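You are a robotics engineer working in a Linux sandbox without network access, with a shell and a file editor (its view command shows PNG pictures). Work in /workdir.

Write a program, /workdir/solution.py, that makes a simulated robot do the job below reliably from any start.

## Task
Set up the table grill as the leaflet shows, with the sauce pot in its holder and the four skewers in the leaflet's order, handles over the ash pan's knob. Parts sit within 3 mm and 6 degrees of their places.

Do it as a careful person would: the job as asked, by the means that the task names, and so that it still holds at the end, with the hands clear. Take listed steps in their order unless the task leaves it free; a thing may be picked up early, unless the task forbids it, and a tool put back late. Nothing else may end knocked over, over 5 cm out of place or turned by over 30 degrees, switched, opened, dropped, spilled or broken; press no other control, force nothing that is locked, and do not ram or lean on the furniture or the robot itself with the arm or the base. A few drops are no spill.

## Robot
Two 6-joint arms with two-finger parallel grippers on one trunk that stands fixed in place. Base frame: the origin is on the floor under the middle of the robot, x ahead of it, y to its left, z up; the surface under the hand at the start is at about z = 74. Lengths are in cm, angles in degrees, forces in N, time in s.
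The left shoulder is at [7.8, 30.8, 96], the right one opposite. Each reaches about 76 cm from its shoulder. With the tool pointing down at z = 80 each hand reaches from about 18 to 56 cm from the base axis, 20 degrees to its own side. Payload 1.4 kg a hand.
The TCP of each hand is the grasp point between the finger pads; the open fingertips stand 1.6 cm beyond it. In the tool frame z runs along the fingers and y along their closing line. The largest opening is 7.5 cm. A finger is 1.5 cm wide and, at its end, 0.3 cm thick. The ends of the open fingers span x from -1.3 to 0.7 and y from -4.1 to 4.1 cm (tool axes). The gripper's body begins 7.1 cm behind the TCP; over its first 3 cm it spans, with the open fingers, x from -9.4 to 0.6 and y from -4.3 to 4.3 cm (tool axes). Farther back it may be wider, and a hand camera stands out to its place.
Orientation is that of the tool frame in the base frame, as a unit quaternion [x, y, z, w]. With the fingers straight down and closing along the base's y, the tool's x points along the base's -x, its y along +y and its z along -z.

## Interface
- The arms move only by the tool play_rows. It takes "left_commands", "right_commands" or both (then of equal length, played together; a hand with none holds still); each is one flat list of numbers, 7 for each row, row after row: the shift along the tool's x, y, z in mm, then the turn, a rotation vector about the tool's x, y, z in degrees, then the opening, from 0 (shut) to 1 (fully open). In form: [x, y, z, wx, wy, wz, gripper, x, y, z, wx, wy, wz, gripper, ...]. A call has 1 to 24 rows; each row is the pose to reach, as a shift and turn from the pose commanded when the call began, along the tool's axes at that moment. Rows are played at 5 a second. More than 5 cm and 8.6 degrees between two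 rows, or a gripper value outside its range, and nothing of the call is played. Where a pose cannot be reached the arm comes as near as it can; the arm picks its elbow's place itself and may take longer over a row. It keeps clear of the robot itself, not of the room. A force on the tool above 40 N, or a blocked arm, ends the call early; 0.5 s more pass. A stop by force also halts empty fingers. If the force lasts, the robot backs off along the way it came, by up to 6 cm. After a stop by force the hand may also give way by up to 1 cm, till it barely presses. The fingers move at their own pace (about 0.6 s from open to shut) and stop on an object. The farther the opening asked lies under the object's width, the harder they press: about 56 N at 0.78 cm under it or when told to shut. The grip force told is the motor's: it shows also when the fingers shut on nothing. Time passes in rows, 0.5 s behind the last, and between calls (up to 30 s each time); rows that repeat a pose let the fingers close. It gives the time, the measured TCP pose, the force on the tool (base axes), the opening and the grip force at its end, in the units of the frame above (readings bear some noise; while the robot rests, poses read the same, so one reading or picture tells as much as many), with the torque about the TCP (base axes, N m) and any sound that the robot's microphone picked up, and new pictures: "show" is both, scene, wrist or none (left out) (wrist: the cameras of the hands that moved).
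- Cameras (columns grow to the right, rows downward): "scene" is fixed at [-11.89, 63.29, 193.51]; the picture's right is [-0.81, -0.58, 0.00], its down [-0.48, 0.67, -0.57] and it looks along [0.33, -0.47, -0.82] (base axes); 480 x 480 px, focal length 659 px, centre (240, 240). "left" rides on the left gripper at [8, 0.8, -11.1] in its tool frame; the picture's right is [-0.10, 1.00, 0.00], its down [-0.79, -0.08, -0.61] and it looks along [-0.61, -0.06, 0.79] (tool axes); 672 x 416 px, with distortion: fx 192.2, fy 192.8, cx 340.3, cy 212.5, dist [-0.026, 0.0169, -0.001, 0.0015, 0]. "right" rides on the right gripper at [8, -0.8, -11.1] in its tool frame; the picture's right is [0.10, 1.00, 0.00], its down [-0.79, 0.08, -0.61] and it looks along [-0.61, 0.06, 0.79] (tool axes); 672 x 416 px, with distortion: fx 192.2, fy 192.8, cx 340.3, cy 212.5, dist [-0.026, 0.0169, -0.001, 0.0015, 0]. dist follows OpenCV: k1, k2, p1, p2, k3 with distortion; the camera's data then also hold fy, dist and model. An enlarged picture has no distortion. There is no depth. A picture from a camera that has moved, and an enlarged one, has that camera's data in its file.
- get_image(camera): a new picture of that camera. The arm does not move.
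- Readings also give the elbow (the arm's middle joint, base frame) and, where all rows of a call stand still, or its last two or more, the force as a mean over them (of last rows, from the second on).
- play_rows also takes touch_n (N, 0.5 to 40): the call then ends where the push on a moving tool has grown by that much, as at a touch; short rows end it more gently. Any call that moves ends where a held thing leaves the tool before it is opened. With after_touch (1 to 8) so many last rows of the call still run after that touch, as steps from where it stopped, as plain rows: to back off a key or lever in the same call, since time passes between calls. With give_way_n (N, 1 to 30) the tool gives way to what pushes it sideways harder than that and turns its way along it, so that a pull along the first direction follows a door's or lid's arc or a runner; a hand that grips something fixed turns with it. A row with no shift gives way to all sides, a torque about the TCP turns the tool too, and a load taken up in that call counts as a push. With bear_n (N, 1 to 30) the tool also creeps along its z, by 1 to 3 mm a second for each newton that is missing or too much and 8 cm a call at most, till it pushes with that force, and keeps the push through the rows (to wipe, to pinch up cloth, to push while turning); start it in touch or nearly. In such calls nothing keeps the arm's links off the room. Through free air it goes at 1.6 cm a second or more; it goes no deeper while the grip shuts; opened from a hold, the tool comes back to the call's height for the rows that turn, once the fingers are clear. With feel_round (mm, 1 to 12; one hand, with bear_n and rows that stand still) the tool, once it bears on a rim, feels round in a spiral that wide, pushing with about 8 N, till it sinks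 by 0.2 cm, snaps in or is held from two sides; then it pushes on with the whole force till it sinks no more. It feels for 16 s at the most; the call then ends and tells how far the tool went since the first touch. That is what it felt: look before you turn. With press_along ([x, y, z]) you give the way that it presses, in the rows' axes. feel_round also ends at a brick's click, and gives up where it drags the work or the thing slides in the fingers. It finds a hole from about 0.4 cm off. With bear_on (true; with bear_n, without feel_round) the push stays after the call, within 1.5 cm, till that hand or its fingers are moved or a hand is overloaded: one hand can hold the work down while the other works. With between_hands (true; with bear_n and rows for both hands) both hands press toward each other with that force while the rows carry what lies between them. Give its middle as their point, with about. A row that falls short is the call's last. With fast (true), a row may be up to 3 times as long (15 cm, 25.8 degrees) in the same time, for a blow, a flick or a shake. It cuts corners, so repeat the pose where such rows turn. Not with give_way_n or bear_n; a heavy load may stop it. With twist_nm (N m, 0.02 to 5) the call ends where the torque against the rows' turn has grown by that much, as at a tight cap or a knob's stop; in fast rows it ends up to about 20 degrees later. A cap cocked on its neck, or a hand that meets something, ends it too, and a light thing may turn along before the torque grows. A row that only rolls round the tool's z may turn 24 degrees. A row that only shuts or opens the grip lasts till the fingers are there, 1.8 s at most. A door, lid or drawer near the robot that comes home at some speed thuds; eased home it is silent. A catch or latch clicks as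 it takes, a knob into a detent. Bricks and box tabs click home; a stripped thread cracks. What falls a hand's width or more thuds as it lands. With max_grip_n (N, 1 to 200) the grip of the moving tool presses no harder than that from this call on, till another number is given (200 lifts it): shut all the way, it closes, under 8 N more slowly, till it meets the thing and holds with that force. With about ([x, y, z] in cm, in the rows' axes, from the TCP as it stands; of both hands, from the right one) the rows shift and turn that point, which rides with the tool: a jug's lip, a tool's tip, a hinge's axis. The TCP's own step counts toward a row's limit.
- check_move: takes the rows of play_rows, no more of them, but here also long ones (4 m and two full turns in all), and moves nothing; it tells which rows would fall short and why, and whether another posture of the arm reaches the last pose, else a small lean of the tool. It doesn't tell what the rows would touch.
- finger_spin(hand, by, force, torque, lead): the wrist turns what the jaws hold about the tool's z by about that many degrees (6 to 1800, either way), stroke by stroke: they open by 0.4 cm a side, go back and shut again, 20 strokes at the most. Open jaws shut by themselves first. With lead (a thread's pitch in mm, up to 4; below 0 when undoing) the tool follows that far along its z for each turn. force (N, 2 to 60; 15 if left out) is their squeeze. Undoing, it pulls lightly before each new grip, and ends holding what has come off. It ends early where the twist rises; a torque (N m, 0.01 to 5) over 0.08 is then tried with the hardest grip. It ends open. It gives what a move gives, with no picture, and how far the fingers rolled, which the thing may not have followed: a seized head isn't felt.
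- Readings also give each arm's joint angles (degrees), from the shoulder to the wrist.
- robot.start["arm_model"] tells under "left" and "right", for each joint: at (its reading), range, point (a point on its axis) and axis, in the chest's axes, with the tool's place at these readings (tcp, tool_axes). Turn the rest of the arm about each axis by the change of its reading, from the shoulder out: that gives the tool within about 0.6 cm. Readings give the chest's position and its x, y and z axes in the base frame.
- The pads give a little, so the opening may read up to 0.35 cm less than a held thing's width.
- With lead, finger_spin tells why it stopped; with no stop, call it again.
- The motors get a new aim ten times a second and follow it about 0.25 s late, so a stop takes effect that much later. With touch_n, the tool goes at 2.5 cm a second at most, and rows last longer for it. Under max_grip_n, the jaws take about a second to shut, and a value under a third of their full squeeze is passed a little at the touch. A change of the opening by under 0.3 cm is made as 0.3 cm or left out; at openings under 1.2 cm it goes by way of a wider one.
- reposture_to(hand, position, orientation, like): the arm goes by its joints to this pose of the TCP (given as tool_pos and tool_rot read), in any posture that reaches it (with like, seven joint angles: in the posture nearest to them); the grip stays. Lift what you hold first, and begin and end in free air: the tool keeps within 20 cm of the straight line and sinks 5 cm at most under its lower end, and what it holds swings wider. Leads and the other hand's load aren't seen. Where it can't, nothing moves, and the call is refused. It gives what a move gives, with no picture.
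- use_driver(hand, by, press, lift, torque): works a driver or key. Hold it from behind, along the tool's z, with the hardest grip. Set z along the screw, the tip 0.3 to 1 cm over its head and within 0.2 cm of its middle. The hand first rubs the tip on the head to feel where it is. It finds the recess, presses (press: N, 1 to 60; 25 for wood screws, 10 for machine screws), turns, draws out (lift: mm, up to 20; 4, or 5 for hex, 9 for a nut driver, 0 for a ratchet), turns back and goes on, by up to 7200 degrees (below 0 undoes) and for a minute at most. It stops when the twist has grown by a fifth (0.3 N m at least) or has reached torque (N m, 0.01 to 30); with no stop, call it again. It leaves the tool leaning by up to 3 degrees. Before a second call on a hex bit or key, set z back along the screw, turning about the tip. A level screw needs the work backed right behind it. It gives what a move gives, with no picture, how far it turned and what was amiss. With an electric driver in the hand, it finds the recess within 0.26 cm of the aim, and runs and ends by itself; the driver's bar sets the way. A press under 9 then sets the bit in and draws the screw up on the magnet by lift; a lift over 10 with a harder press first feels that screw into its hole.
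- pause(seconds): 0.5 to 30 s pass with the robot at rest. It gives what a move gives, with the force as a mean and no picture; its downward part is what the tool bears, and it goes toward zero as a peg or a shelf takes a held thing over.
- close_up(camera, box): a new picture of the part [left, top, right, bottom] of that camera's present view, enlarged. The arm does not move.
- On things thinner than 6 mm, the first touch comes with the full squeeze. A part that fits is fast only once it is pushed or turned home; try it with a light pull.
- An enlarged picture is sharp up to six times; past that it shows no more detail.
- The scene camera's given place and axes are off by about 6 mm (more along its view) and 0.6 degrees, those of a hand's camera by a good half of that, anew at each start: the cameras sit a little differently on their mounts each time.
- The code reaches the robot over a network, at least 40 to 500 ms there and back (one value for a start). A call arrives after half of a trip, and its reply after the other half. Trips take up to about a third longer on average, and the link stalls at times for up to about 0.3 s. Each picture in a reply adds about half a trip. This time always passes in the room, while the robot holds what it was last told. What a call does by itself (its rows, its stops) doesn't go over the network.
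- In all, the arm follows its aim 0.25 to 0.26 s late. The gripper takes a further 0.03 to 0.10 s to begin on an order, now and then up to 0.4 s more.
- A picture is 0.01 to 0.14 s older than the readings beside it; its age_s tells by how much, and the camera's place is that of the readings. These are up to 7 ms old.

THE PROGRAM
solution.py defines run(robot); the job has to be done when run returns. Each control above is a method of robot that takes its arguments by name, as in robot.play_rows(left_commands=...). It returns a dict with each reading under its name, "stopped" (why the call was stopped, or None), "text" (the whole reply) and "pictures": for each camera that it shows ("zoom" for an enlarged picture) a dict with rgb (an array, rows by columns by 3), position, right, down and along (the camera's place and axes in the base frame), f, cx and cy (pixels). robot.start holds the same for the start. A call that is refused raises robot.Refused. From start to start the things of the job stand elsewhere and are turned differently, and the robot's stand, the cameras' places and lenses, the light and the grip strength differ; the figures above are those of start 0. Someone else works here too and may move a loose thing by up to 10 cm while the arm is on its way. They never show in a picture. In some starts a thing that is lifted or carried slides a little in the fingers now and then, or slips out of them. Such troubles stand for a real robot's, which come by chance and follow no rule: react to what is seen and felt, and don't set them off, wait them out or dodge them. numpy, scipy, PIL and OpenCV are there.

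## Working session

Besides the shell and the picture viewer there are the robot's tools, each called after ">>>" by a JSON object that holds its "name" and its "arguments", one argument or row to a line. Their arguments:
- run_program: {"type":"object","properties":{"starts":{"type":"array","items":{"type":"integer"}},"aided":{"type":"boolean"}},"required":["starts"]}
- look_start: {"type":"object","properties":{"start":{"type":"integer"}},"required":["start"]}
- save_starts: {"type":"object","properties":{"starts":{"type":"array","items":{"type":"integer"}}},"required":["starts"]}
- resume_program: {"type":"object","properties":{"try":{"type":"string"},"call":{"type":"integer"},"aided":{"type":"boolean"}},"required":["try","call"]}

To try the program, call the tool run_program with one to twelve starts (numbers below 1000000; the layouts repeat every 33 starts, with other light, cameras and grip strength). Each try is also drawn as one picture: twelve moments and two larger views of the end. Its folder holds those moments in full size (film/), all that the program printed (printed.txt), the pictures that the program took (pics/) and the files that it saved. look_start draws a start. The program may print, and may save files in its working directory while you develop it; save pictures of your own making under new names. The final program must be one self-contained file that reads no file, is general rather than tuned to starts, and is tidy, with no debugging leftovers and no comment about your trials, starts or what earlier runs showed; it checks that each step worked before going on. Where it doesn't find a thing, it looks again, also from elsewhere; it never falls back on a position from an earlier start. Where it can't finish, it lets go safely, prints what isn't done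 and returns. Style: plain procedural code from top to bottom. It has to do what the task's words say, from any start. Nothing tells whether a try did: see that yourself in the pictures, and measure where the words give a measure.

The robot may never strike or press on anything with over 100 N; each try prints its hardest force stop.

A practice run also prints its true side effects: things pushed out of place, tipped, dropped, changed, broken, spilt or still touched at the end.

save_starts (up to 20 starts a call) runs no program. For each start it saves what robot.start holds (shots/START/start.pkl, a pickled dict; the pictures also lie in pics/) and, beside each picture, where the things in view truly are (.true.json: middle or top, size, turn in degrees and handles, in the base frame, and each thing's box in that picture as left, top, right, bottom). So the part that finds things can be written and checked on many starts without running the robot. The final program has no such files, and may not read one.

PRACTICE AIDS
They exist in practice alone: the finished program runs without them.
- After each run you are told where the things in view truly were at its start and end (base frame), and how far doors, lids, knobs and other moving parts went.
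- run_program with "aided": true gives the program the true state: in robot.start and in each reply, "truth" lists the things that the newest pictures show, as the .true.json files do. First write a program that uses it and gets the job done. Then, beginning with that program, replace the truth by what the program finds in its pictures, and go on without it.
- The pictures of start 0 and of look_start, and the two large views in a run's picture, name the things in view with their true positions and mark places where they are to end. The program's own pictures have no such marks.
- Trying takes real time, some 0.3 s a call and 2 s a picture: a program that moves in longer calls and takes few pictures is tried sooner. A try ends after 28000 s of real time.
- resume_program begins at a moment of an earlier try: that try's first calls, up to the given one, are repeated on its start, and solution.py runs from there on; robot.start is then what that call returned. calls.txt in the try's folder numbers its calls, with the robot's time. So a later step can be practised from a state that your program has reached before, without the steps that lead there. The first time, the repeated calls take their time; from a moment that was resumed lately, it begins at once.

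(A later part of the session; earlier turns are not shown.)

```bash
cd /workdir; wc -l src/*; ls dev; cat dev/build.py; cat py
```

```text
    80 src/a_geo.py
    80 src/b_shape.py
   126 src/c_things.py
   214 src/d_fit.py
    92 src/e_arm.py
   346 src/f_see.py
   363 src/g_plan.py
   169 src/h_move.py
   329 src/i_look.py
   367 src/j_work.py
   172 src/z_run.py
  2338 total
__pycache__
base.py
build.py
cal.pkl
cal.py
cal2.py
cal3.pkl
cal3.py
col.py
cons.py
det.py
dims.py
dims2.py
drift.py
e1.py
e2.py
e3.py
ed.py
errs.py
exp_pull.py
exp_rail.py
fin.py
fing.py
gtest.py
hy.py
judge.py
k0.py
kin.py
lay.py
lay2.py
lays.pkl
lean.py
lib.py
mklay.py
mkres.py
mont.py
mot0.py
mot1.py
plan.py
py
sheet.py
show.py
show2.py
show3.py
sim.py
skstat.py
src_bak1
src_bak10
src_bak2
src_bak3
src_bak4
src_bak5
src_bak6
src_bak7
src_bak8
src_bak9
t.py
tips.py
top.py
tr.sh
trace.py
v1.py
v2.py
v3.py
v4.py
v5.py
v6.py
x_body.py
x_dith.py
x_drop.py
x_hyst.py
x_survey.py
import glob,sys,re
final='final' in sys.argv
parts=[open(f).read().strip('\n') for f in sorted(glob.glob('/workdir/src/*.py'))]
extra=[a for a in sys.argv[1:] if a.endswith('.py')]
s='\n\n\n'.join(parts)+'\n'
if final: s=''.join(l for l in s.splitlines(True) if 'TRACE' not in l)
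else: s+='\n\n'+open('/workdir/dev/trace.py').read()+''.join('\n'+open(f).read() for f in extra)
s=re.sub(r'\n{4,}','\n\n\n',s)
compile(s,'s','exec');open('/workdir/solution.py','w').write(s);print(len(s.splitlines()),'lines')cat: py: No such file or directory
```

```bash
cd /workdir; cat src/i_look.py
```

```text
# ---------------------------------------------------------------- looking

TILES = ([0, 0, 336, 208], [336, 0, 672, 208])
VIEW_SLACK = np.array([0.6, 0.6, 0.6, 1.5, 1.5, 1.5])
REPEATS = {"grate": (1.805, 0, 0), "pepper": (0, 2.06, 0)}


def zoom(job, hand, window):
    return job.robot.close_up(camera=hand, box=[int(side) for side in window])["pictures"]["zoom"]


def cover_of(job, hand, tool):
    """What the two hands and the robot's platform hide from this hand's camera, in its tool's frame."""
    other = inv(tool) @ tool_pose(job, OTHER[hand])
    return hull(hand_solids(job.reply[hand + "_opening"], 0.25) + [carry(inv(tool), PLATFORM)]
                + [carry(other, solid) for solid in hand_solids(job.reply[OTHER[hand] + "_opening"], 0.25) + CAMERA_SOLIDS])


def take_view(job, hand, windows, whole=True):
    shots = ([job.robot.get_image(camera=hand)["pictures"][hand]] if whole else []) + [zoom(job, hand, window) for window in windows]
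    tool = tool_pose(job, hand)
    return {"hand": hand, "joints": read_joints(job.reply, hand), "tool": tool, "guess": tool, "slack": VIEW_SLACK,
            "cover": cover_of(job, hand, tool), "pictures": [prepare(shot, job.mount[hand]) for shot in shots]}


def window_on(job, hand, points, least=170):
    """The part of the hand's picture that shows these points."""
    pixels = project(job.lens[hand], carry(inv(tool_pose(job, hand) @ job.mount[hand]), points))
    low, high = np.clip([pixels.min(0) - 12, pixels.max(0) + 12], 0, [672, 416])
    size = np.array([1, 416 / 672]) * np.clip(np.max((high - low) * [1, 672 / 416]), least, 400)
    corner = np.clip((low + high - size) / 2, 0, [672, 416] - size)
    return [*corner, *(corner + size)]


def outline_points(job, hand, names):
    """Points on the named things that the hand does not hide from its camera."""
    tool = tool_pose(job, hand)
    points = np.vstack([carry(where(job, name), SKIN[name]) for name in names])
    seen = carry(inv(tool @ job.mount[hand]), points)
    shown = in_frame(job.lens[hand], seen) & (seen[:, 1] < 0.25 * seen[:, 2])
    return points[shown] if shown.any() else points


def align(job, view, pictures):
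    """The view's tool, turned so that the edges of the things on the table lie about where the pictures have edges."""
    camera, steps = view["tool"] @ pictures[0]["mount"], np.arange(-4, 4.1, 0.5)
    turns = np.array(list(itertools.product(steps, steps, (-2, -1, 0, 1, 2))))
    R, scores, total = Rotation.from_rotvec(turns, degrees=True).as_matrix().astype(np.float32), 0, 1e-6
    for picture in pictures:
        rows = []
        for name, T in standing(job, job.lost):
            index = edges_in_view(picture, camera, SHAPES[name], T, blockers_of(job, view, [name]))
            seen, _, _, lengths = edge_lines(picture, inv(camera) @ T, SHAPES[name], index)
            rows += list(np.c_[seen, SHAPES[name]["runs"][index] @ (inv(camera) @ T)[:3, :3].T, lengths * (0.3 if name == "grate" else 1)])
        if len(rows) > 30:
            rows = np.array(rows, np.float32)
            length = rows[:, 6].sum()
            rows = rows[np.searchsorted(np.cumsum(rows[:, 6]), (np.arange(300) + 0.5) / 300 * length)]
            scores += edge_scores(picture, 1 if picture["f"] < 300 else 2, rows[:, :3] @ R, rows[:, 3:6] @ R).mean(1) * length
            total += length
    return camera @ pose(R[np.argmax(scores / total - 0.002 * np.sum(turns ** 2, 1))]) @ inv(pictures[0]["mount"])


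def register(job, view, pictures, tries=6):
    """Find the pose of the view's tool among the things on the table, as they are known."""
    names = [name for name, _ in standing(job, job.lost)]
    rigid, rng, best = {name: [0.01] * 6 for name in names}, np.random.default_rng(0), (-1, view["tool"])
    for k in range(tries):
        start = {**view, "tool": view["guess"] @ shift(*rng.normal(0, 0.6 * (k > 0), 3)), "pictures": pictures}
        start["tool"] = start["tool"] if k == 1 else align(job, start, pictures)
        poses, shares = match(job, [start], names, (0.7, 0.6, 0.5, 0.4, 0.3, 0.25), slack=rigid)
        mark = sum(share * length for share, length in shares.values()) / (sum(length for _, length in shares.values()) + 1)
        best = max(best, (mark, poses[0]), key=lambda pair: pair[0])
        if mark > 0.7:
            break
    TRACE('  register', k, best[0], to_six(inv(view["guess"]) @ best[1]))
    view["tool"] = best[1]


def rivals_of(job, name, length):
    """Other places of a thing that look much like its known one, each with the lead that it needs: a rail may lean in its
    sockets, and the grate's bars and the pieces of pepper repeat."""
    if name in RAILS:
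        return [(nearest_seat(job, name) @ shift(0, 0, abs(a) / 7) @ spin(0, a) @ shift(0, 0, -abs(a) / 7), 0.08 + 0.05 * (a != 0))
                for a in (0, -4, 4, -8, 8)]
    return [(job.place[name] @ shift(*np.multiply(REPEATS[name], s)), abs(s) * (0.022 + 60 / length)) for s in (0, -1, 1)]


def follow_rivals(job, views, name, share, length):
    """Take a rival place for a thing if the views fit clearly better that way."""
    found = [(max(share, 0.34), job.place[name])]
    slack = {name: (0.1, 0.08, 0.05, 1.0, 0.1, 0.4)} if name in RAILS else None
    for job.place[name], lead in rivals_of(job, name, length):
        poses, shares = match(job, steadied(views, 0.005), [name], (0.2, 0.15, 0.1, 0.08), slack=slack)
        found.append((shares.get(name, [0])[0] - lead, job.place[name] @ inv(where(job, name)) @ poses[name]))
    best, job.place[name] = max(found, key=lambda trial: trial[0])
    if gap(found[0][1], job.place[name])[0] > 1 or name in RAILS and best > found[0][0]: TRACE('  RIVAL', name, np.array([t[0] for t in found]), to_six(inv(found[0][1]) @ job.place[name]))
    return best > found[0][0]


def fits_closely(name, share):
    return share > (0.79 if name == "grate" else 0.72)


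def follow_slide(job, views, name):
    """Allow for a held thing having slid or swung between the fingers, if the views fit clearly better that way.

    The grate's bars look alike at any slant, so a wide swing of it is believed only where the known pose fits badly.
    """
    views, held, tool = steadied(views, 0.005), job.place[name], views[0]["tool"]
    slides = np.array([shift(x, 0, z) @ spin(1, a)
                       for x in np.arange(-1.5, 1.6, 0.3) for z in np.arange(-0.9, 2.2, 0.3) for a in np.arange(-30, 31, 2)])
    poses, found = tool @ slides @ held, []
    for T in [tool @ held, *poses[best_apart(poses, edge_votes(job, views, name, poses, 1), 3, 0.8, 5)]]:
        job.place[name] = inv(tool) @ T
        slack = {name: (0.3, 0.03, 0.3, 0.3, 3, 0.3)} if found else None
        fitted, shares = match(job, views, [name], (0.3, 0.25, 0.2, 0.15, 0.1, 0.08), slack=slack)
        share, length = shares.get(name, (0, 0))
        found.append((share - 0.05 * gap(inv(held), inv(fitted[name]) @ tool)[0], length, inv(tool) @ fitted[name]))
        if fits_closely(name, found[0][0]):
            break
    share, length, _ = found[0]
    least, widest = max(0.7 * length, 350, 10 * SHAPES[name]["outline"]), 7 if name == "grate" and share > 0.58 else 40
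    better = [(mark, T) for mark, shown, T in found
              if shown > least and mark > max(share + 0.03 + 50 / shown, 0.45) and gap(held, T)[1] < widest]
    job.place[name] = max(better, key=lambda trial: trial[0])[1] if better else held
    if better: TRACE('  SLID', name, np.array([t[0] for t in found]), to_six(job.place[name] @ inv(held)))
    return bool(better)


def check_blade(job, views, name):
    """Note whether a skewer's blade lies flat or stands on its edge."""
    T, solid, sums = where(job, name), hull([solid for colour, solid in SHAPES[name]["parts"] if colour != "mirror"]), np.full((2, 2), 1e-6)
    for view, (k, P) in itertools.product(views, enumerate((T, T @ spin(1, 90)))):
        picture = view["pictures"][-1]
        camera = view["tool"] @ picture["mount"]
        index = edges_in_view(picture, camera, BLADE, P, blockers_of(job, view, [name]) + [(solid, T)])
        if len(index):
            _, pixels, runs, lengths = edge_lines(picture, inv(camera) @ P, BLADE, index)
            sums[k] += find_edges(picture, pixels, runs, 1.2)[1] @ lengths, lengths.sum()
    flat_share, edge_share = sums[:, 0] / sums[:, 1]
    TRACE('  blade', name, flat_share, edge_share, sums[:, 1])
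    if sums[:, 1].min() > 100 and abs(flat_share - edge_share) > 0.1:
        job.on_edge[name] = edge_share > flat_share


def take_views(job, hand, focus):
    """A view with a close-up of the focus; at the grill, the other hand adds one from where it stands by."""
    views, other = [take_view(job, hand, [window_on(job, hand, outline_points(job, hand, focus))])], OTHER[hand]
    if any(name in with_load(job, "grill") for name in focus) and overlooks(job, other, tool_pose(job, other)):
        points = np.vstack([carry(where(job, name), SKIN[name]) for name in {"grill", *focus}])
        views.append(take_view(job, other, [window_on(job, other, points, 112)], other in job.travelled))
    return views


def look(job, hand, focus):
    """Improve all poses by new views of the focus; things that are not where they were are sought in them.

    Returns the names of the things that they show in their known places.
    """
    views, load = take_views(job, hand, focus), held_by(job, hand)
    names, fine = [name for name in job.place if name not in job.lost], (0.5, 0.4, 0.3, 0.25, 0.2, 0.15, 0.1, 0.08)
    for again in (False, True):
        for view in views[::-1]:
            doubt = min(0.15 + np.abs(view["joints"] - job.last_seen_at.get(view["hand"], 999)).max() / 60, 0.6)
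            if view["hand"] in job.travelled or again and view["hand"] == hand:
                doubt, view["slack"] = 1.0, VIEW_SLACK
                register(job, view, view["pictures"][:1 if view["hand"] == hand else 2], 4)
            view["slack"] = VIEW_SLACK * doubt
        slack = {name: slack_of(job, name, doubt) for name in names}
        poses, shares = match(job, views, names, fine, slack=slack)
        fitted = [{**view, "tool": poses[k]} for k, view in enumerate(views)]
        doubtful = [name for name in RAILS if job.on.get(name) == "grill" and load != "grill" and shares.get(name, [1])[0] < 0.55]
        doubtful += [name for name in REPEATS if name in focus and name in shares and job.on[name] != "grill"]
        changed = [follow_rivals(job, fitted, name, *shares[name]) for name in doubtful if shares[name][1] > 600]
        if load and load != "grill" and not fits_closely(load, shares.get(load, [0])[0]):
            changed.append(follow_slide(job, fitted, load))
        if any(changed):
            poses, shares = match(job, fitted, names, fine[2:], slack=slack)
        seen = [name for name in shares if shares[name][0] > (0.3 if name in (*RAILS, "skewer rest") else 0.42)]
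        if set(focus) <= {*seen, load} or doubt == 1:
            break
    wanted = {*focus, *(job.on[name] for name in focus if name not in seen)}
    missed = [name for name, (share, length) in shares.items() if name not in seen and (name in wanted or share < 0.22 and length > 700)]
    if missed:
        poses, _ = match(job, fitted, seen, (0.3, 0.2, 0.1, 0.08), slack=slack)
    near = {*focus, *(job.on[name] for name in focus)}
    adopt(job, views, poses, [name for name in seen if name in near or job.on[name] == "grill" or plainly_seen(*shares[name])])
    for view in views:
        learn_error(job, view)
        job.travelled.discard(view["hand"])
    job.unsure -= set(seen) & set(focus)
    for name in set(seen) & set(focus) & set(FOODS):
        if job.on[name] == "grill":
            check_blade(job, views, name)
    TRACE_LOOK(job, views, shares, focus)
    for name in missed:
        if job.on[name] is None or name in focus and job.on[name] in RACKS:
            job.lost.update(with_load(job, name))
            seek(job, views, name)
    return seen


def seek(job, views, name):
    """Search the views for a lost thing near its last place, and for what it carried."""
    if enter(job, views, name, job.place.get(name) if job.on.get(name) is None else where(job, name)):
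        job.lost -= set(with_load(job, name))
    return name in job.place and name not in job.lost


def viewpoint(job, target, turn=0):
    """The hand and the tool's pose for a good view of a point on the table; turn picks among several."""
    hand = "left" if (target[1] > -4) != (turn % 3 == 2 and abs(target[1]) < 25) else "right"
    hand = OTHER[hand] if held_by(job, hand) else hand
    away = unit(np.r_[target[:2] - [6, 30 * SIDE[hand]], 0])
    tools = np.array([aimed(hand, np.r_[(target - away * back)[:2], z], tilt, (0, 30, 0, -30)[turn % 4])
                      for back in np.arange(-4, 40, 4.0) for z in (96, 100, 104) for tilt in (0, 10, 20, 30)])
    seen = (np.linalg.inv(tools @ job.mount[hand]) @ np.r_[target, 1])[:, :3]
    cost = np.abs(seen[:, 1] / seen[:, 2] + 0.33) * 8 + np.abs(np.linalg.norm(seen, axis=1) - 36) / 8 + reach_cost(job, hand, tools, 0)
    cost[headroom(job, hand, tools, 4) < 3] = np.inf
    return hand, tools[cost.argmin()]


def search(job, name):
    """Look for a thing from several sides: round its last place if it had one, and else all over the table."""
    last = [where(job, name)[:3, 3] * [1, 1, 0] + [0, 0, TABLE]] * 3 if name in job.place else []
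    all_over = [np.array([x, y, TABLE]) for x, y in ((45, -45), (45, -8), (45, 30), (65, 15), (65, -30), (30, -20))]
    for turn, target in enumerate(last + all_over):
        hand, T = viewpoint(job, target, turn if turn < len(last) else 0)
        job.opening[hand] = 7.5
        go(job, hand, T)
        view = take_view(job, hand, TILES)
        register(job, view, view["pictures"])
        improve(job, [view])
        learn_error(job, view)
        if enter(job, [view], name) if turn >= len(last) else seek(job, [view], name):
            job.lost -= set(with_load(job, name))
            return
    raise RuntimeError(f"the {name} is not to be found")


def learn_mount(job, hand, pictures):
    """Where the camera truly sits on the hand, from close-ups of the open fingertips."""
    ties = [(None, "tool", np.eye(4), [0.001] * 6), (None, "tips", np.eye(4), (0.4, 0.4, 0.4, 0.05, 0.05, 0.05))]
    shape = fingertips_shape()
    sightings = [(picture, "tool", "tips", shape, ()) for picture in pictures]
    trials = [fit({"tool": np.eye(4), "tips": shift(*guess)}, ties, sightings, (0.3, 0.25, 0.2, 0.15, 0.1, 0.07, 0.05, 0.05))
              for guess in itertools.product((-0.9, -0.3, 0.3, 0.9), (-0.5, 0, 0.5), (-0.7, 0, 0.7))]
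    poses, shares = max(trials, key=lambda trial: trial[1]["tips"][0])
    TRACE('mount', hand, to_six(poses["tips"]), shares)
    if shares["tips"][0] > 0.5:
        job.mount[hand] = inv(poses["tips"]) @ job.mount[hand]


def survey(job, sideways):
    """Find the things from two poses of each hand. Returns the views."""
    near, far = [], []
    for hand in SIDE:
        views, tips = [], []
        for x, z, tilt in ((27, 105, 12), (42, 108, 24)):
            go(job, hand, shift(x, sideways * SIDE[hand], z) @ spin(1, -tilt) @ DOWN)
            views.append(take_view(job, hand, TILES, False))
            tips.append(prepare(zoom(job, hand, [230, 160, 450, 296]), job.mount[hand]))
        learn_mount(job, hand, tips)
        for picture in views[0]["pictures"] + views[1]["pictures"]:
            picture["mount"] = job.mount[hand]
        learn_wood(job, views[0])
        near.append(views[0])
        far.append(views[1])
    TRACE_SAVE('survey', job, (near, far))
    return take_in(job, near, far)


def take_in(job, near, far):
    views = anchor(job, [{**view, "slack": (0.5, 0.5, 0.5, 3, 3, 3)} for view in far])
    if views:
        improve(job, views, (0.6, 0.5, 0.4, 0.3, 0.3, 0.2))
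        for view in views:
            learn_error(job, view)
        for view in near:
            if view["hand"] in job.last_seen_at:
                view["tool"] = view["guess"] = corrected(view["hand"], job.error[view["hand"]], view["joints"])
                view["slack"] = (0.3, 0.3, 0.3, 0.8, 0.8, 0.8)
                register(job, view, view["pictures"])
                views.append(view)
        improve(job, views)
        for name in THINGS[1:]:
            enter(job, views, name)
    return views


# The foods' printed colours against the paper: brightness, red over green and green over blue (logarithms).
PRINTED = {"sausage": (-0.8, 0.45, 0.05), "maize": (-0.65, 0.2, 0.45), "pepper": (-0.9, -0.15, 0.2), "cheese": (-0.25, 0.02, 0.12)}


def printed_order(view, picture, leaflet):
    """How badly the colours fit in the last panel of a leaflet in this pose, and its four foods from left to right."""
    u, w = np.meshgrid(np.arange(7, 26, 0.1), np.arange(15, -1, -0.1))
    seen = carry(inv(view["tool"] @ picture["mount"]) @ leaflet @ BOARD, np.stack([u, 0 * u, w], -1))
    shown = in_frame(picture, seen)
    if shown.mean() < 0.4:
        return np.inf, None
    tint = tints(sample(picture["tones"][0], project(picture, seen)))
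    paper = shown & (tint[..., 0] > np.percentile(tint[shown][:, 0], 50))
    patches = cv2.blur(tint - np.median(tint[paper], 0), (5, 13)) + 9 * ~shown[..., None]
    misfit = {food: np.sum(((patches - colour) / [0.3, 0.1, 0.1]) ** 2, -1) for food, colour in PRINTED.items()}
    return min((sum(misfit[food][:, k * step:k * step + 130] for k, food in enumerate(order)).min(), order)
               for order in itertools.permutations(FOODS) for step in range(12, 18))


def best_reading(views, leaflet):
    return min((printed_order(view, picture, leaflet) for view in views for picture in view["pictures"]), key=lambda reading: reading[0])


def read_order(job, views):
    """Read the skewers' order in these views; where they don't show it clearly, look at the leaflet from other places."""
    for turn in range(7):
        misfit, order = best_reading(views, where(job, "leaflet"))
        TRACE('order', misfit, order)
        if misfit < 3 + 0.7 * turn:
            return order
        panel = carry(where(job, "leaflet") @ BOARD, [(u, 0, w) for u in (7, 24) for w in (0, 15)])
        hand, T = viewpoint(job, panel.mean(0), turn)
        go(job, hand, T)
        views = [take_view(job, hand, [window_on(job, hand, panel)])]
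        register(job, views[0], views[0]["pictures"][:1])
        if turn == 0 or not enter(job, views, "leaflet"):
            improve(job, views)
    raise RuntimeError("the leaflet cannot be read")
```

```bash
cd /workdir; cat src/a_geo.py src/b_shape.py src/c_things.py
```

```text
"""Set up the table grill as its leaflet shows: ash pan, grate, both rails, sauce pot, then the skewers in the printed order.

The things are found and followed by fitting their shapes to the edges in the hand cameras' pictures. The same fits tell where
each hand truly is, so every grasp and every placing is corrected by sight, and looked at again before the next step begins.
"""
import itertools
from types import SimpleNamespace

import cv2
import numpy as np
from scipy.sparse import csr_matrix
from scipy.sparse.csgraph import dijkstra
from scipy.spatial.transform import Rotation

TABLE = 74.0
SIDE = {"left": 1.0, "right": -1.0}
OTHER = {"left": "right", "right": "left"}
UP = np.array([0.0, 0.0, 1.0])


# ---------------------------------------------------------------- poses (4 x 4 matrices; cm, degrees)

def pose(R=None, p=(0, 0, 0)):
    T = np.eye(4)
    if R is not None:
        T[:3, :3] = R
    T[:3, 3] = p
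    return T


def shift(x, y, z):
    return pose(p=(x, y, z))


def spin(axis, degrees):
    c, s = np.cos(np.radians(degrees)), np.sin(np.radians(degrees))
    i, j = (axis + 1) % 3, (axis + 2) % 3
    T = np.eye(4)
    T[i, i], T[i, j], T[j, i], T[j, j] = c, -s, s, c
    return T


def flat(x, y, yaw, z=TABLE):
    return shift(x, y, z) @ spin(2, yaw)


def inv(T):
    return pose(T[:3, :3].T, -T[:3, :3].T @ T[:3, 3])


def carry(T, points):
    return np.asarray(points, float) @ T[:3, :3].T + T[:3, 3]


def to_six(T):
    return np.r_[T[:3, 3], Rotation.from_matrix(T[:3, :3]).as_rotvec(degrees=True)]


def from_six(v):
    return pose(Rotation.from_rotvec(np.array(v[3:], float), degrees=True).as_matrix(), v[:3])


def gap(A, B):
    """Distance and angle between two poses."""
    v = to_six(inv(A) @ B)
    return np.linalg.norm(v[:3]), np.linalg.norm(v[3:])


def yaw_of(T):
    return np.degrees(np.arctan2(T[1, 0], T[0, 0]))


def unit(v):
    return v / np.maximum(np.linalg.norm(v, axis=-1, keepdims=True), 1e-9)


def blend(A, B, t):
    return A @ from_six(to_six(inv(A) @ B) * t)


# ---------------------------------------------------------------- shapes, made of convex prisms

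def prism(outline, a, b, axis=2, scale=1.0):
    """A convex outline drawn out from a to b along an axis; its far end may be scaled."""
    outline = np.array(outline, float)
    far = outline.mean(0) + (outline - outline.mean(0)) * scale
    return np.array([np.insert(outline, axis, a, 1), np.insert(far, axis, b, 1)])


def box(x0, x1, y0, y1, z0, z1):
    return prism([(x0, y0), (x1, y0), (x1, y1), (x0, y1)], z0, z1)


def rod(u, v, radius, a, b, axis=2, scale=1.0, sides=20):
    t = np.arange(sides) * 2 * np.pi / sides
    return prism(np.c_[u + radius * np.cos(t), v + radius * np.sin(t)], a, b, axis, scale)


def wall(p, q, thick, z0, z1):
    """An upright wall on the left of the line from p to q."""
    p, q = np.array(p, float), np.array(q, float)
    n = unit(np.array([p[1] - q[1], q[0] - p[0]])) * thick
    return prism([p, q, q + n, p + n], z0, z1)


def faces_of(solid):
    low, high = solid
    normals = np.cross(np.roll(low, -1, 0) - low, high - low)
    caps = [np.cross(end[1] - end[0], end[2] - end[0]) for end in solid]
    normals, anchors = unit(np.vstack([normals, caps])), np.vstack([low, low[0], high[0]])
    normals *= np.sign(np.sum(normals * (anchors - solid.mean((0, 1))), 1))[:, None]
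    return np.c_[normals, -np.sum(normals * anchors, 1)]


def depth_outside(shape, points):
    """How far points lie outside a shape (never more than the true distance; below 0 inside)."""
    side = points @ shape["planes"][:, :3].T + shape["planes"][:, 3]
    return np.maximum.reduceat(side, shape["starts"], 1).min(1)


def hull(solids):
    planes = [faces_of(s) for s in solids]
    corners = np.vstack([s.reshape(-1, 3) for s in solids])
    middle = (corners.min(0) + corners.max(0)) / 2
    return {"planes": np.vstack(planes), "starts": np.cumsum([0] + [len(p) for p in planes[:-1]]), "corners": corners,
            "middle": middle, "radius": np.linalg.norm(corners - middle, axis=1).max()}


def make_shape(parts, rings=(), step=0.35):
    """parts: (colour, solid) pairs; rings: solids of which only the top outline shows, like the mouth of a hole."""
    shape = hull([solid for _, solid in parts])
    rows = []
    for colour, solid in list(parts) + [("", r) for r in rings]:
        normals, n = faces_of(solid)[:, :3], solid.shape[1]
        for i in range(n):
            j = (i + 1) % n
            edges = [(solid[1, i], solid[1, j], normals[i], normals[n + 1])]
            if colour:
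                edges += [(solid[0, i], solid[0, j], normals[i], normals[n]),
                          (solid[0, j], solid[1, j], normals[i], normals[j])]
            for a, b, n1, n2 in edges:
                length = np.linalg.norm(b - a)
                count = int(np.ceil(length / step - 1e-6))
                for t in (np.arange(count) + 0.5) / count:
                    rows.append(np.r_[a + (b - a) * t, unit(b - a), n1 if colour else n2, n2, length / count,
                                      not colour or n1 @ n2 < 0.8])
    rows = np.array(rows)
    p, n1, n2 = rows[:, :3], rows[:, 6:9], rows[:, 9:12]
    along1, along2 = unit(n2 - n1 * np.sum(n1 * n2, 1)[:, None]), unit(n1 - n2 * np.sum(n1 * n2, 1)[:, None])
    buried = depth_outside(shape, p + 0.03 * unit(n1 + n2)) < 0
    covered1 = depth_outside(shape, p + 0.03 * (n1 - along1)) < 0
    covered2 = depth_outside(shape, p + 0.03 * (n2 - along2)) < 0
    rows[covered1, 6:9], rows[covered2, 9:12] = n2[covered1], n1[covered2]
    rows = rows[np.where(buried, covered1 != covered2, ~(covered1 | covered2))]
    shape.update(points=rows[:, :3], runs=rows[:, 3:6], n1=rows[:, 6:9], n2=rows[:, 9:12], lengths=rows[:, 12],
                 sharp=rows[:, 13] > 0, parts=parts, bulk=[solid for _, solid in parts],
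                 outline=rows[:, 12] @ np.maximum(rows[:, 13], 0.15) / 2)
    return shape


# ---------------------------------------------------------------- the things of the job, each in its own frame

def grill_shape():
    """Origin on the table under the box; x toward the pot's holder, the slot for the ash pan on the -y side."""
    parts = [("red", box(-11, 11, -6.5, 6.5, 1.12, 1.4)), ("red", box(-11, 11, 6.13, 6.5, 1.4, 9.2)),
             ("red", box(-7.75, 7.75, -6.5, -6.13, 3.88, 9.2)),
             ("black", rod(16, 0, 2.8, 4.6, 5.72, sides=28)), ("black", box(11, 13.4, -0.97, 0.97, 4.1, 4.8))]
    rings = [rod(16, 0, 2.52, 4.6, 5.72, sides=28)]
    for s in (-1, 1):
        parts += [("red", box(s * 10.63, s * 11, -6.13, 6.13, 1.4, 9.2)), ("red", box(s * 7.75, s * 11, -6.5, -6.13, 1.4, 9.2)),
                  ("black", box(s * 7.75, s * 10.63, -6.13, 6.13, 1.4, 4.58))]
        parts += [("black", rod(s * 11.8, y, 0.9, 6.66, 9.2, sides=16)) for y in (-5, 5)]
        rings += [rod(s * 11.8, y, 0.63, 6.66, 9.2, sides=12) for y in (-5, 5)]
    return make_shape(parts, rings)


def pan_shape():
    """Origin at the foot of the front plate's back; the tray runs along +y, the knob along -y."""
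    rim = [(-7.55, 0), (7.55, 0), (7.55, 11.1), (6.65, 12), (-6.65, 12), (-7.55, 11.1)]
    parts = [("steel", box(-8.4, 8.4, -0.3, 0, 0, 2.8)), ("steel", prism(rim, 0, 0.35)),
             ("brown", box(-1.28, 1.28, -3.28, -0.3, 0.6, 2.4))]
    return make_shape(parts + [("steel", wall(rim[i - 1], rim[i], 0.26, 0.35, 1.78)) for i in range(6)])


def grate_shape():
    parts = [("black", box(-9.65, 9.65, -0.37, 0.37, 0, 0.42)), ("black", box(-1.95, 1.95, -0.35, 0.35, 0.42, 3.18))]
    for s in (-1, 1):
        parts += [("black", box(-10.2, 10.2, s * 5.05, s * 5.8, 0, 0.42)), ("black", box(s * 9.65, s * 10.2, -5.05, 5.05, 0, 0.42))]
    parts += [("black", box(x - 0.28, x + 0.28, -5.05, 5.05, 0, 0.42)) for x in 1.805 * np.arange(-4.5, 5)]
    return make_shape(parts, step=0.6)


def notched_plate(half, foot, top, y):
    """The solids of an upright plate with four notches for skewers."""
    floor = top - 1.42
    solids = [prism([(-half, foot), (half, foot), (half, floor), (-half, floor)], y - 0.15, y + 0.15, 1)]
    for k in range(5):
        a, b = (k - 2.5) * 4.8, (k - 1.5) * 4.8
        outline = [(a + 0.5, floor), (a + 0.5, top - 0.77), (a + 1.09, top)] if k else [(-half, floor), (-half, top)]
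        outline += [(b - 1.09, top), (b - 0.5, top - 0.77), (b - 0.5, floor)] if k < 4 else [(half, top), (half, floor)]
        solids.append(prism(outline, y - 0.15, y + 0.15, 1))
    return [("mirror", solid) for solid in solids]


def rail_shape():
    """Origin midway between the lower ends of its two pins."""
    return make_shape(notched_plate(11.8, 2.82, 5.98, 0) + [("mirror", solid) for x in (-11.8, 11.8) for solid in
                      (rod(x, 0, 0.38, 0.4, 6, sides=12), rod(x, 0, 0.38, 0.4, 0, scale=0.5, sides=12))])


def stand_shape():
    holes = [rod(x, y, 0.52, 0, 2, sides=12) for x in (-11.8, 11.8) for y in (-2.2, 2.2)]
    return make_shape([("brown", box(-13.5, 13.5, -3.4, 3.4, 0, 2))], holes)


def rest_shape():
    return make_shape([("brown", box(-11.38, 11.38, -6, 6, 0, 1.25))]
                      + notched_plate(11.38, 1.25, 4.57, -5) + notched_plate(11.38, 1.25, 4.57, 5))


def pot_shape():
    return make_shape([("blue", rod(0, 0, 2.1, 0, 4.35, scale=2.47 / 2.1, sides=32))])


def skewer_shape(food):
    """Origin in the middle of the food; the blade lies flat and points along +y."""
    parts = [("handle", rod(0, 0, 0.8, -14.13, -7.9, 1, sides=16)), ("mirror", box(-0.35, 0.35, -7.5, 7.6, -0.1, 0.1))]
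    parts += [("handle", rod(0, 0, 0.8, a, b, 1, 0.75, sides=16)) for a, b in ((-14.13, -14.53), (-7.9, -7.5))]
    if food == "maize":
        parts.append(("yellow", rod(0, 0, 1.45, -3.92, 3.92, 1, sides=16)))
    if food == "cheese":
        parts.append(("cream", box(-1.3, 1.3, -3.88, 3.88, -0.9, 0.9)))
    if food == "pepper":
        parts += [("green", box(-1.15, 1.15, y - 0.72, y + 0.72, -1.15, 1.15)) for y in 2.06 * np.arange(-1.5, 2)]
    if food == "sausage":
        for y in (-1.95, 1.95):
            parts += [("red", rod(0, 0, 1.37, y - 1.05, y + 1.05, 1, sides=16))]
            parts += [("red", rod(0, 0, 1.37, y + s * 1.05, y + s * 1.94, 1, 0.63, sides=16)) for s in (-1, 1)]
    return make_shape(parts)


BLADE = make_shape([("mirror", box(-0.35, 0.35, a, b, -0.12, 0.12)) for a, b in ((-7.5, -3.9), (3.9, 7.6))], step=0.15)
BOARD = shift(0, -9.65, 0) @ spin(0, -28)


def leaflet_shape():
    """Origin under the middle of its easel; the board faces -y, and BOARD is the frame of its printed face."""
    shape = make_shape([("paper", carry(BOARD, box(-21, 21, 0, 0.3, 0, 29.7)))], step=0.8)
    shape["bulk"] = [box(-21, 21, 2.33 * k - 9.65, 9.65, 0, 4.4 * k + 4.4) for k in range(6)]
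    return shape


FOODS = ("sausage", "maize", "pepper", "cheese")
SLOTS = (-7.2, -2.4, 2.4, 7.2)
RAILS = ("first rail", "second rail")
RACKS = ("rail stand", "skewer rest")
THINGS = ("grill", "ash pan", *RACKS, "grate", "pot", "leaflet", *RAILS, *FOODS)
SHAPES = {"grill": grill_shape(), "ash pan": pan_shape(), "grate": grate_shape(), "rail stand": stand_shape(),
          "skewer rest": rest_shape(), "pot": pot_shape(), "leaflet": leaflet_shape(), **{name: rail_shape() for name in RAILS},
          **{food: skewer_shape(food) for food in FOODS}}


def finger_solids(opening, grow=0.0):
    """The two fingers in the tool's frame; each cut gives z, the front's x, the back's x and the thickness."""
    cuts = [(1.55 + grow, 0.52, -0.65, 0.25), (0.6, 0.52, -1.56, 0.45), (-1, 0.62, -2.65, 0.6), (-2.5, 0.79, -3.57, 0.98),
            (-4, 0.94, -4.59, 1.45), (-5.5, 1.1, -7.1, 1.9), (-6.9, 1.1, -10, 2.7)]
    inner, solids = opening / 2 - grow, []
    for s in (-1, 1):
        rings = [[(front + grow, s * inner, z), (back - grow, s * inner, z), (back - grow, s * (inner + 0.2 + 2 * grow), z),
                  (front + grow, s * (inner + thick + 2 * grow), z)] for z, front, back, thick in cuts]
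        solids += [np.array(rings[i:i + 2]) for i in range(len(cuts) - 1)]
    return solids


def hand_solids(opening, grow=0.0):
    return finger_solids(opening, grow) + [box(-9.6, 1.0, -4.5, 4.5, -9.3, -6.9), rod(-4.4, 0, 3.2, -27, -9.3, sides=8)]


CAMERA_SOLIDS = [box(7.7, 9.9, -2, 2, -13.2, -11), box(-1.5, 7.7, -1.2, 1.2, -13.2, -11.6)]


def fingertips_shape():
    """The ends of the open fingers; black as they are, only their outline shows."""
    shape = make_shape([("black", solid) for k, solid in enumerate(finger_solids(7.5)) if k % 6 < 4], step=0.2)
    ends = shape["points"][:, 2] > -3.9
    return {**shape, **{key: shape[key][ends] for key in ("points", "runs", "lengths", "n1", "n2")}, "sharp": np.zeros(ends.sum(), bool)}
```

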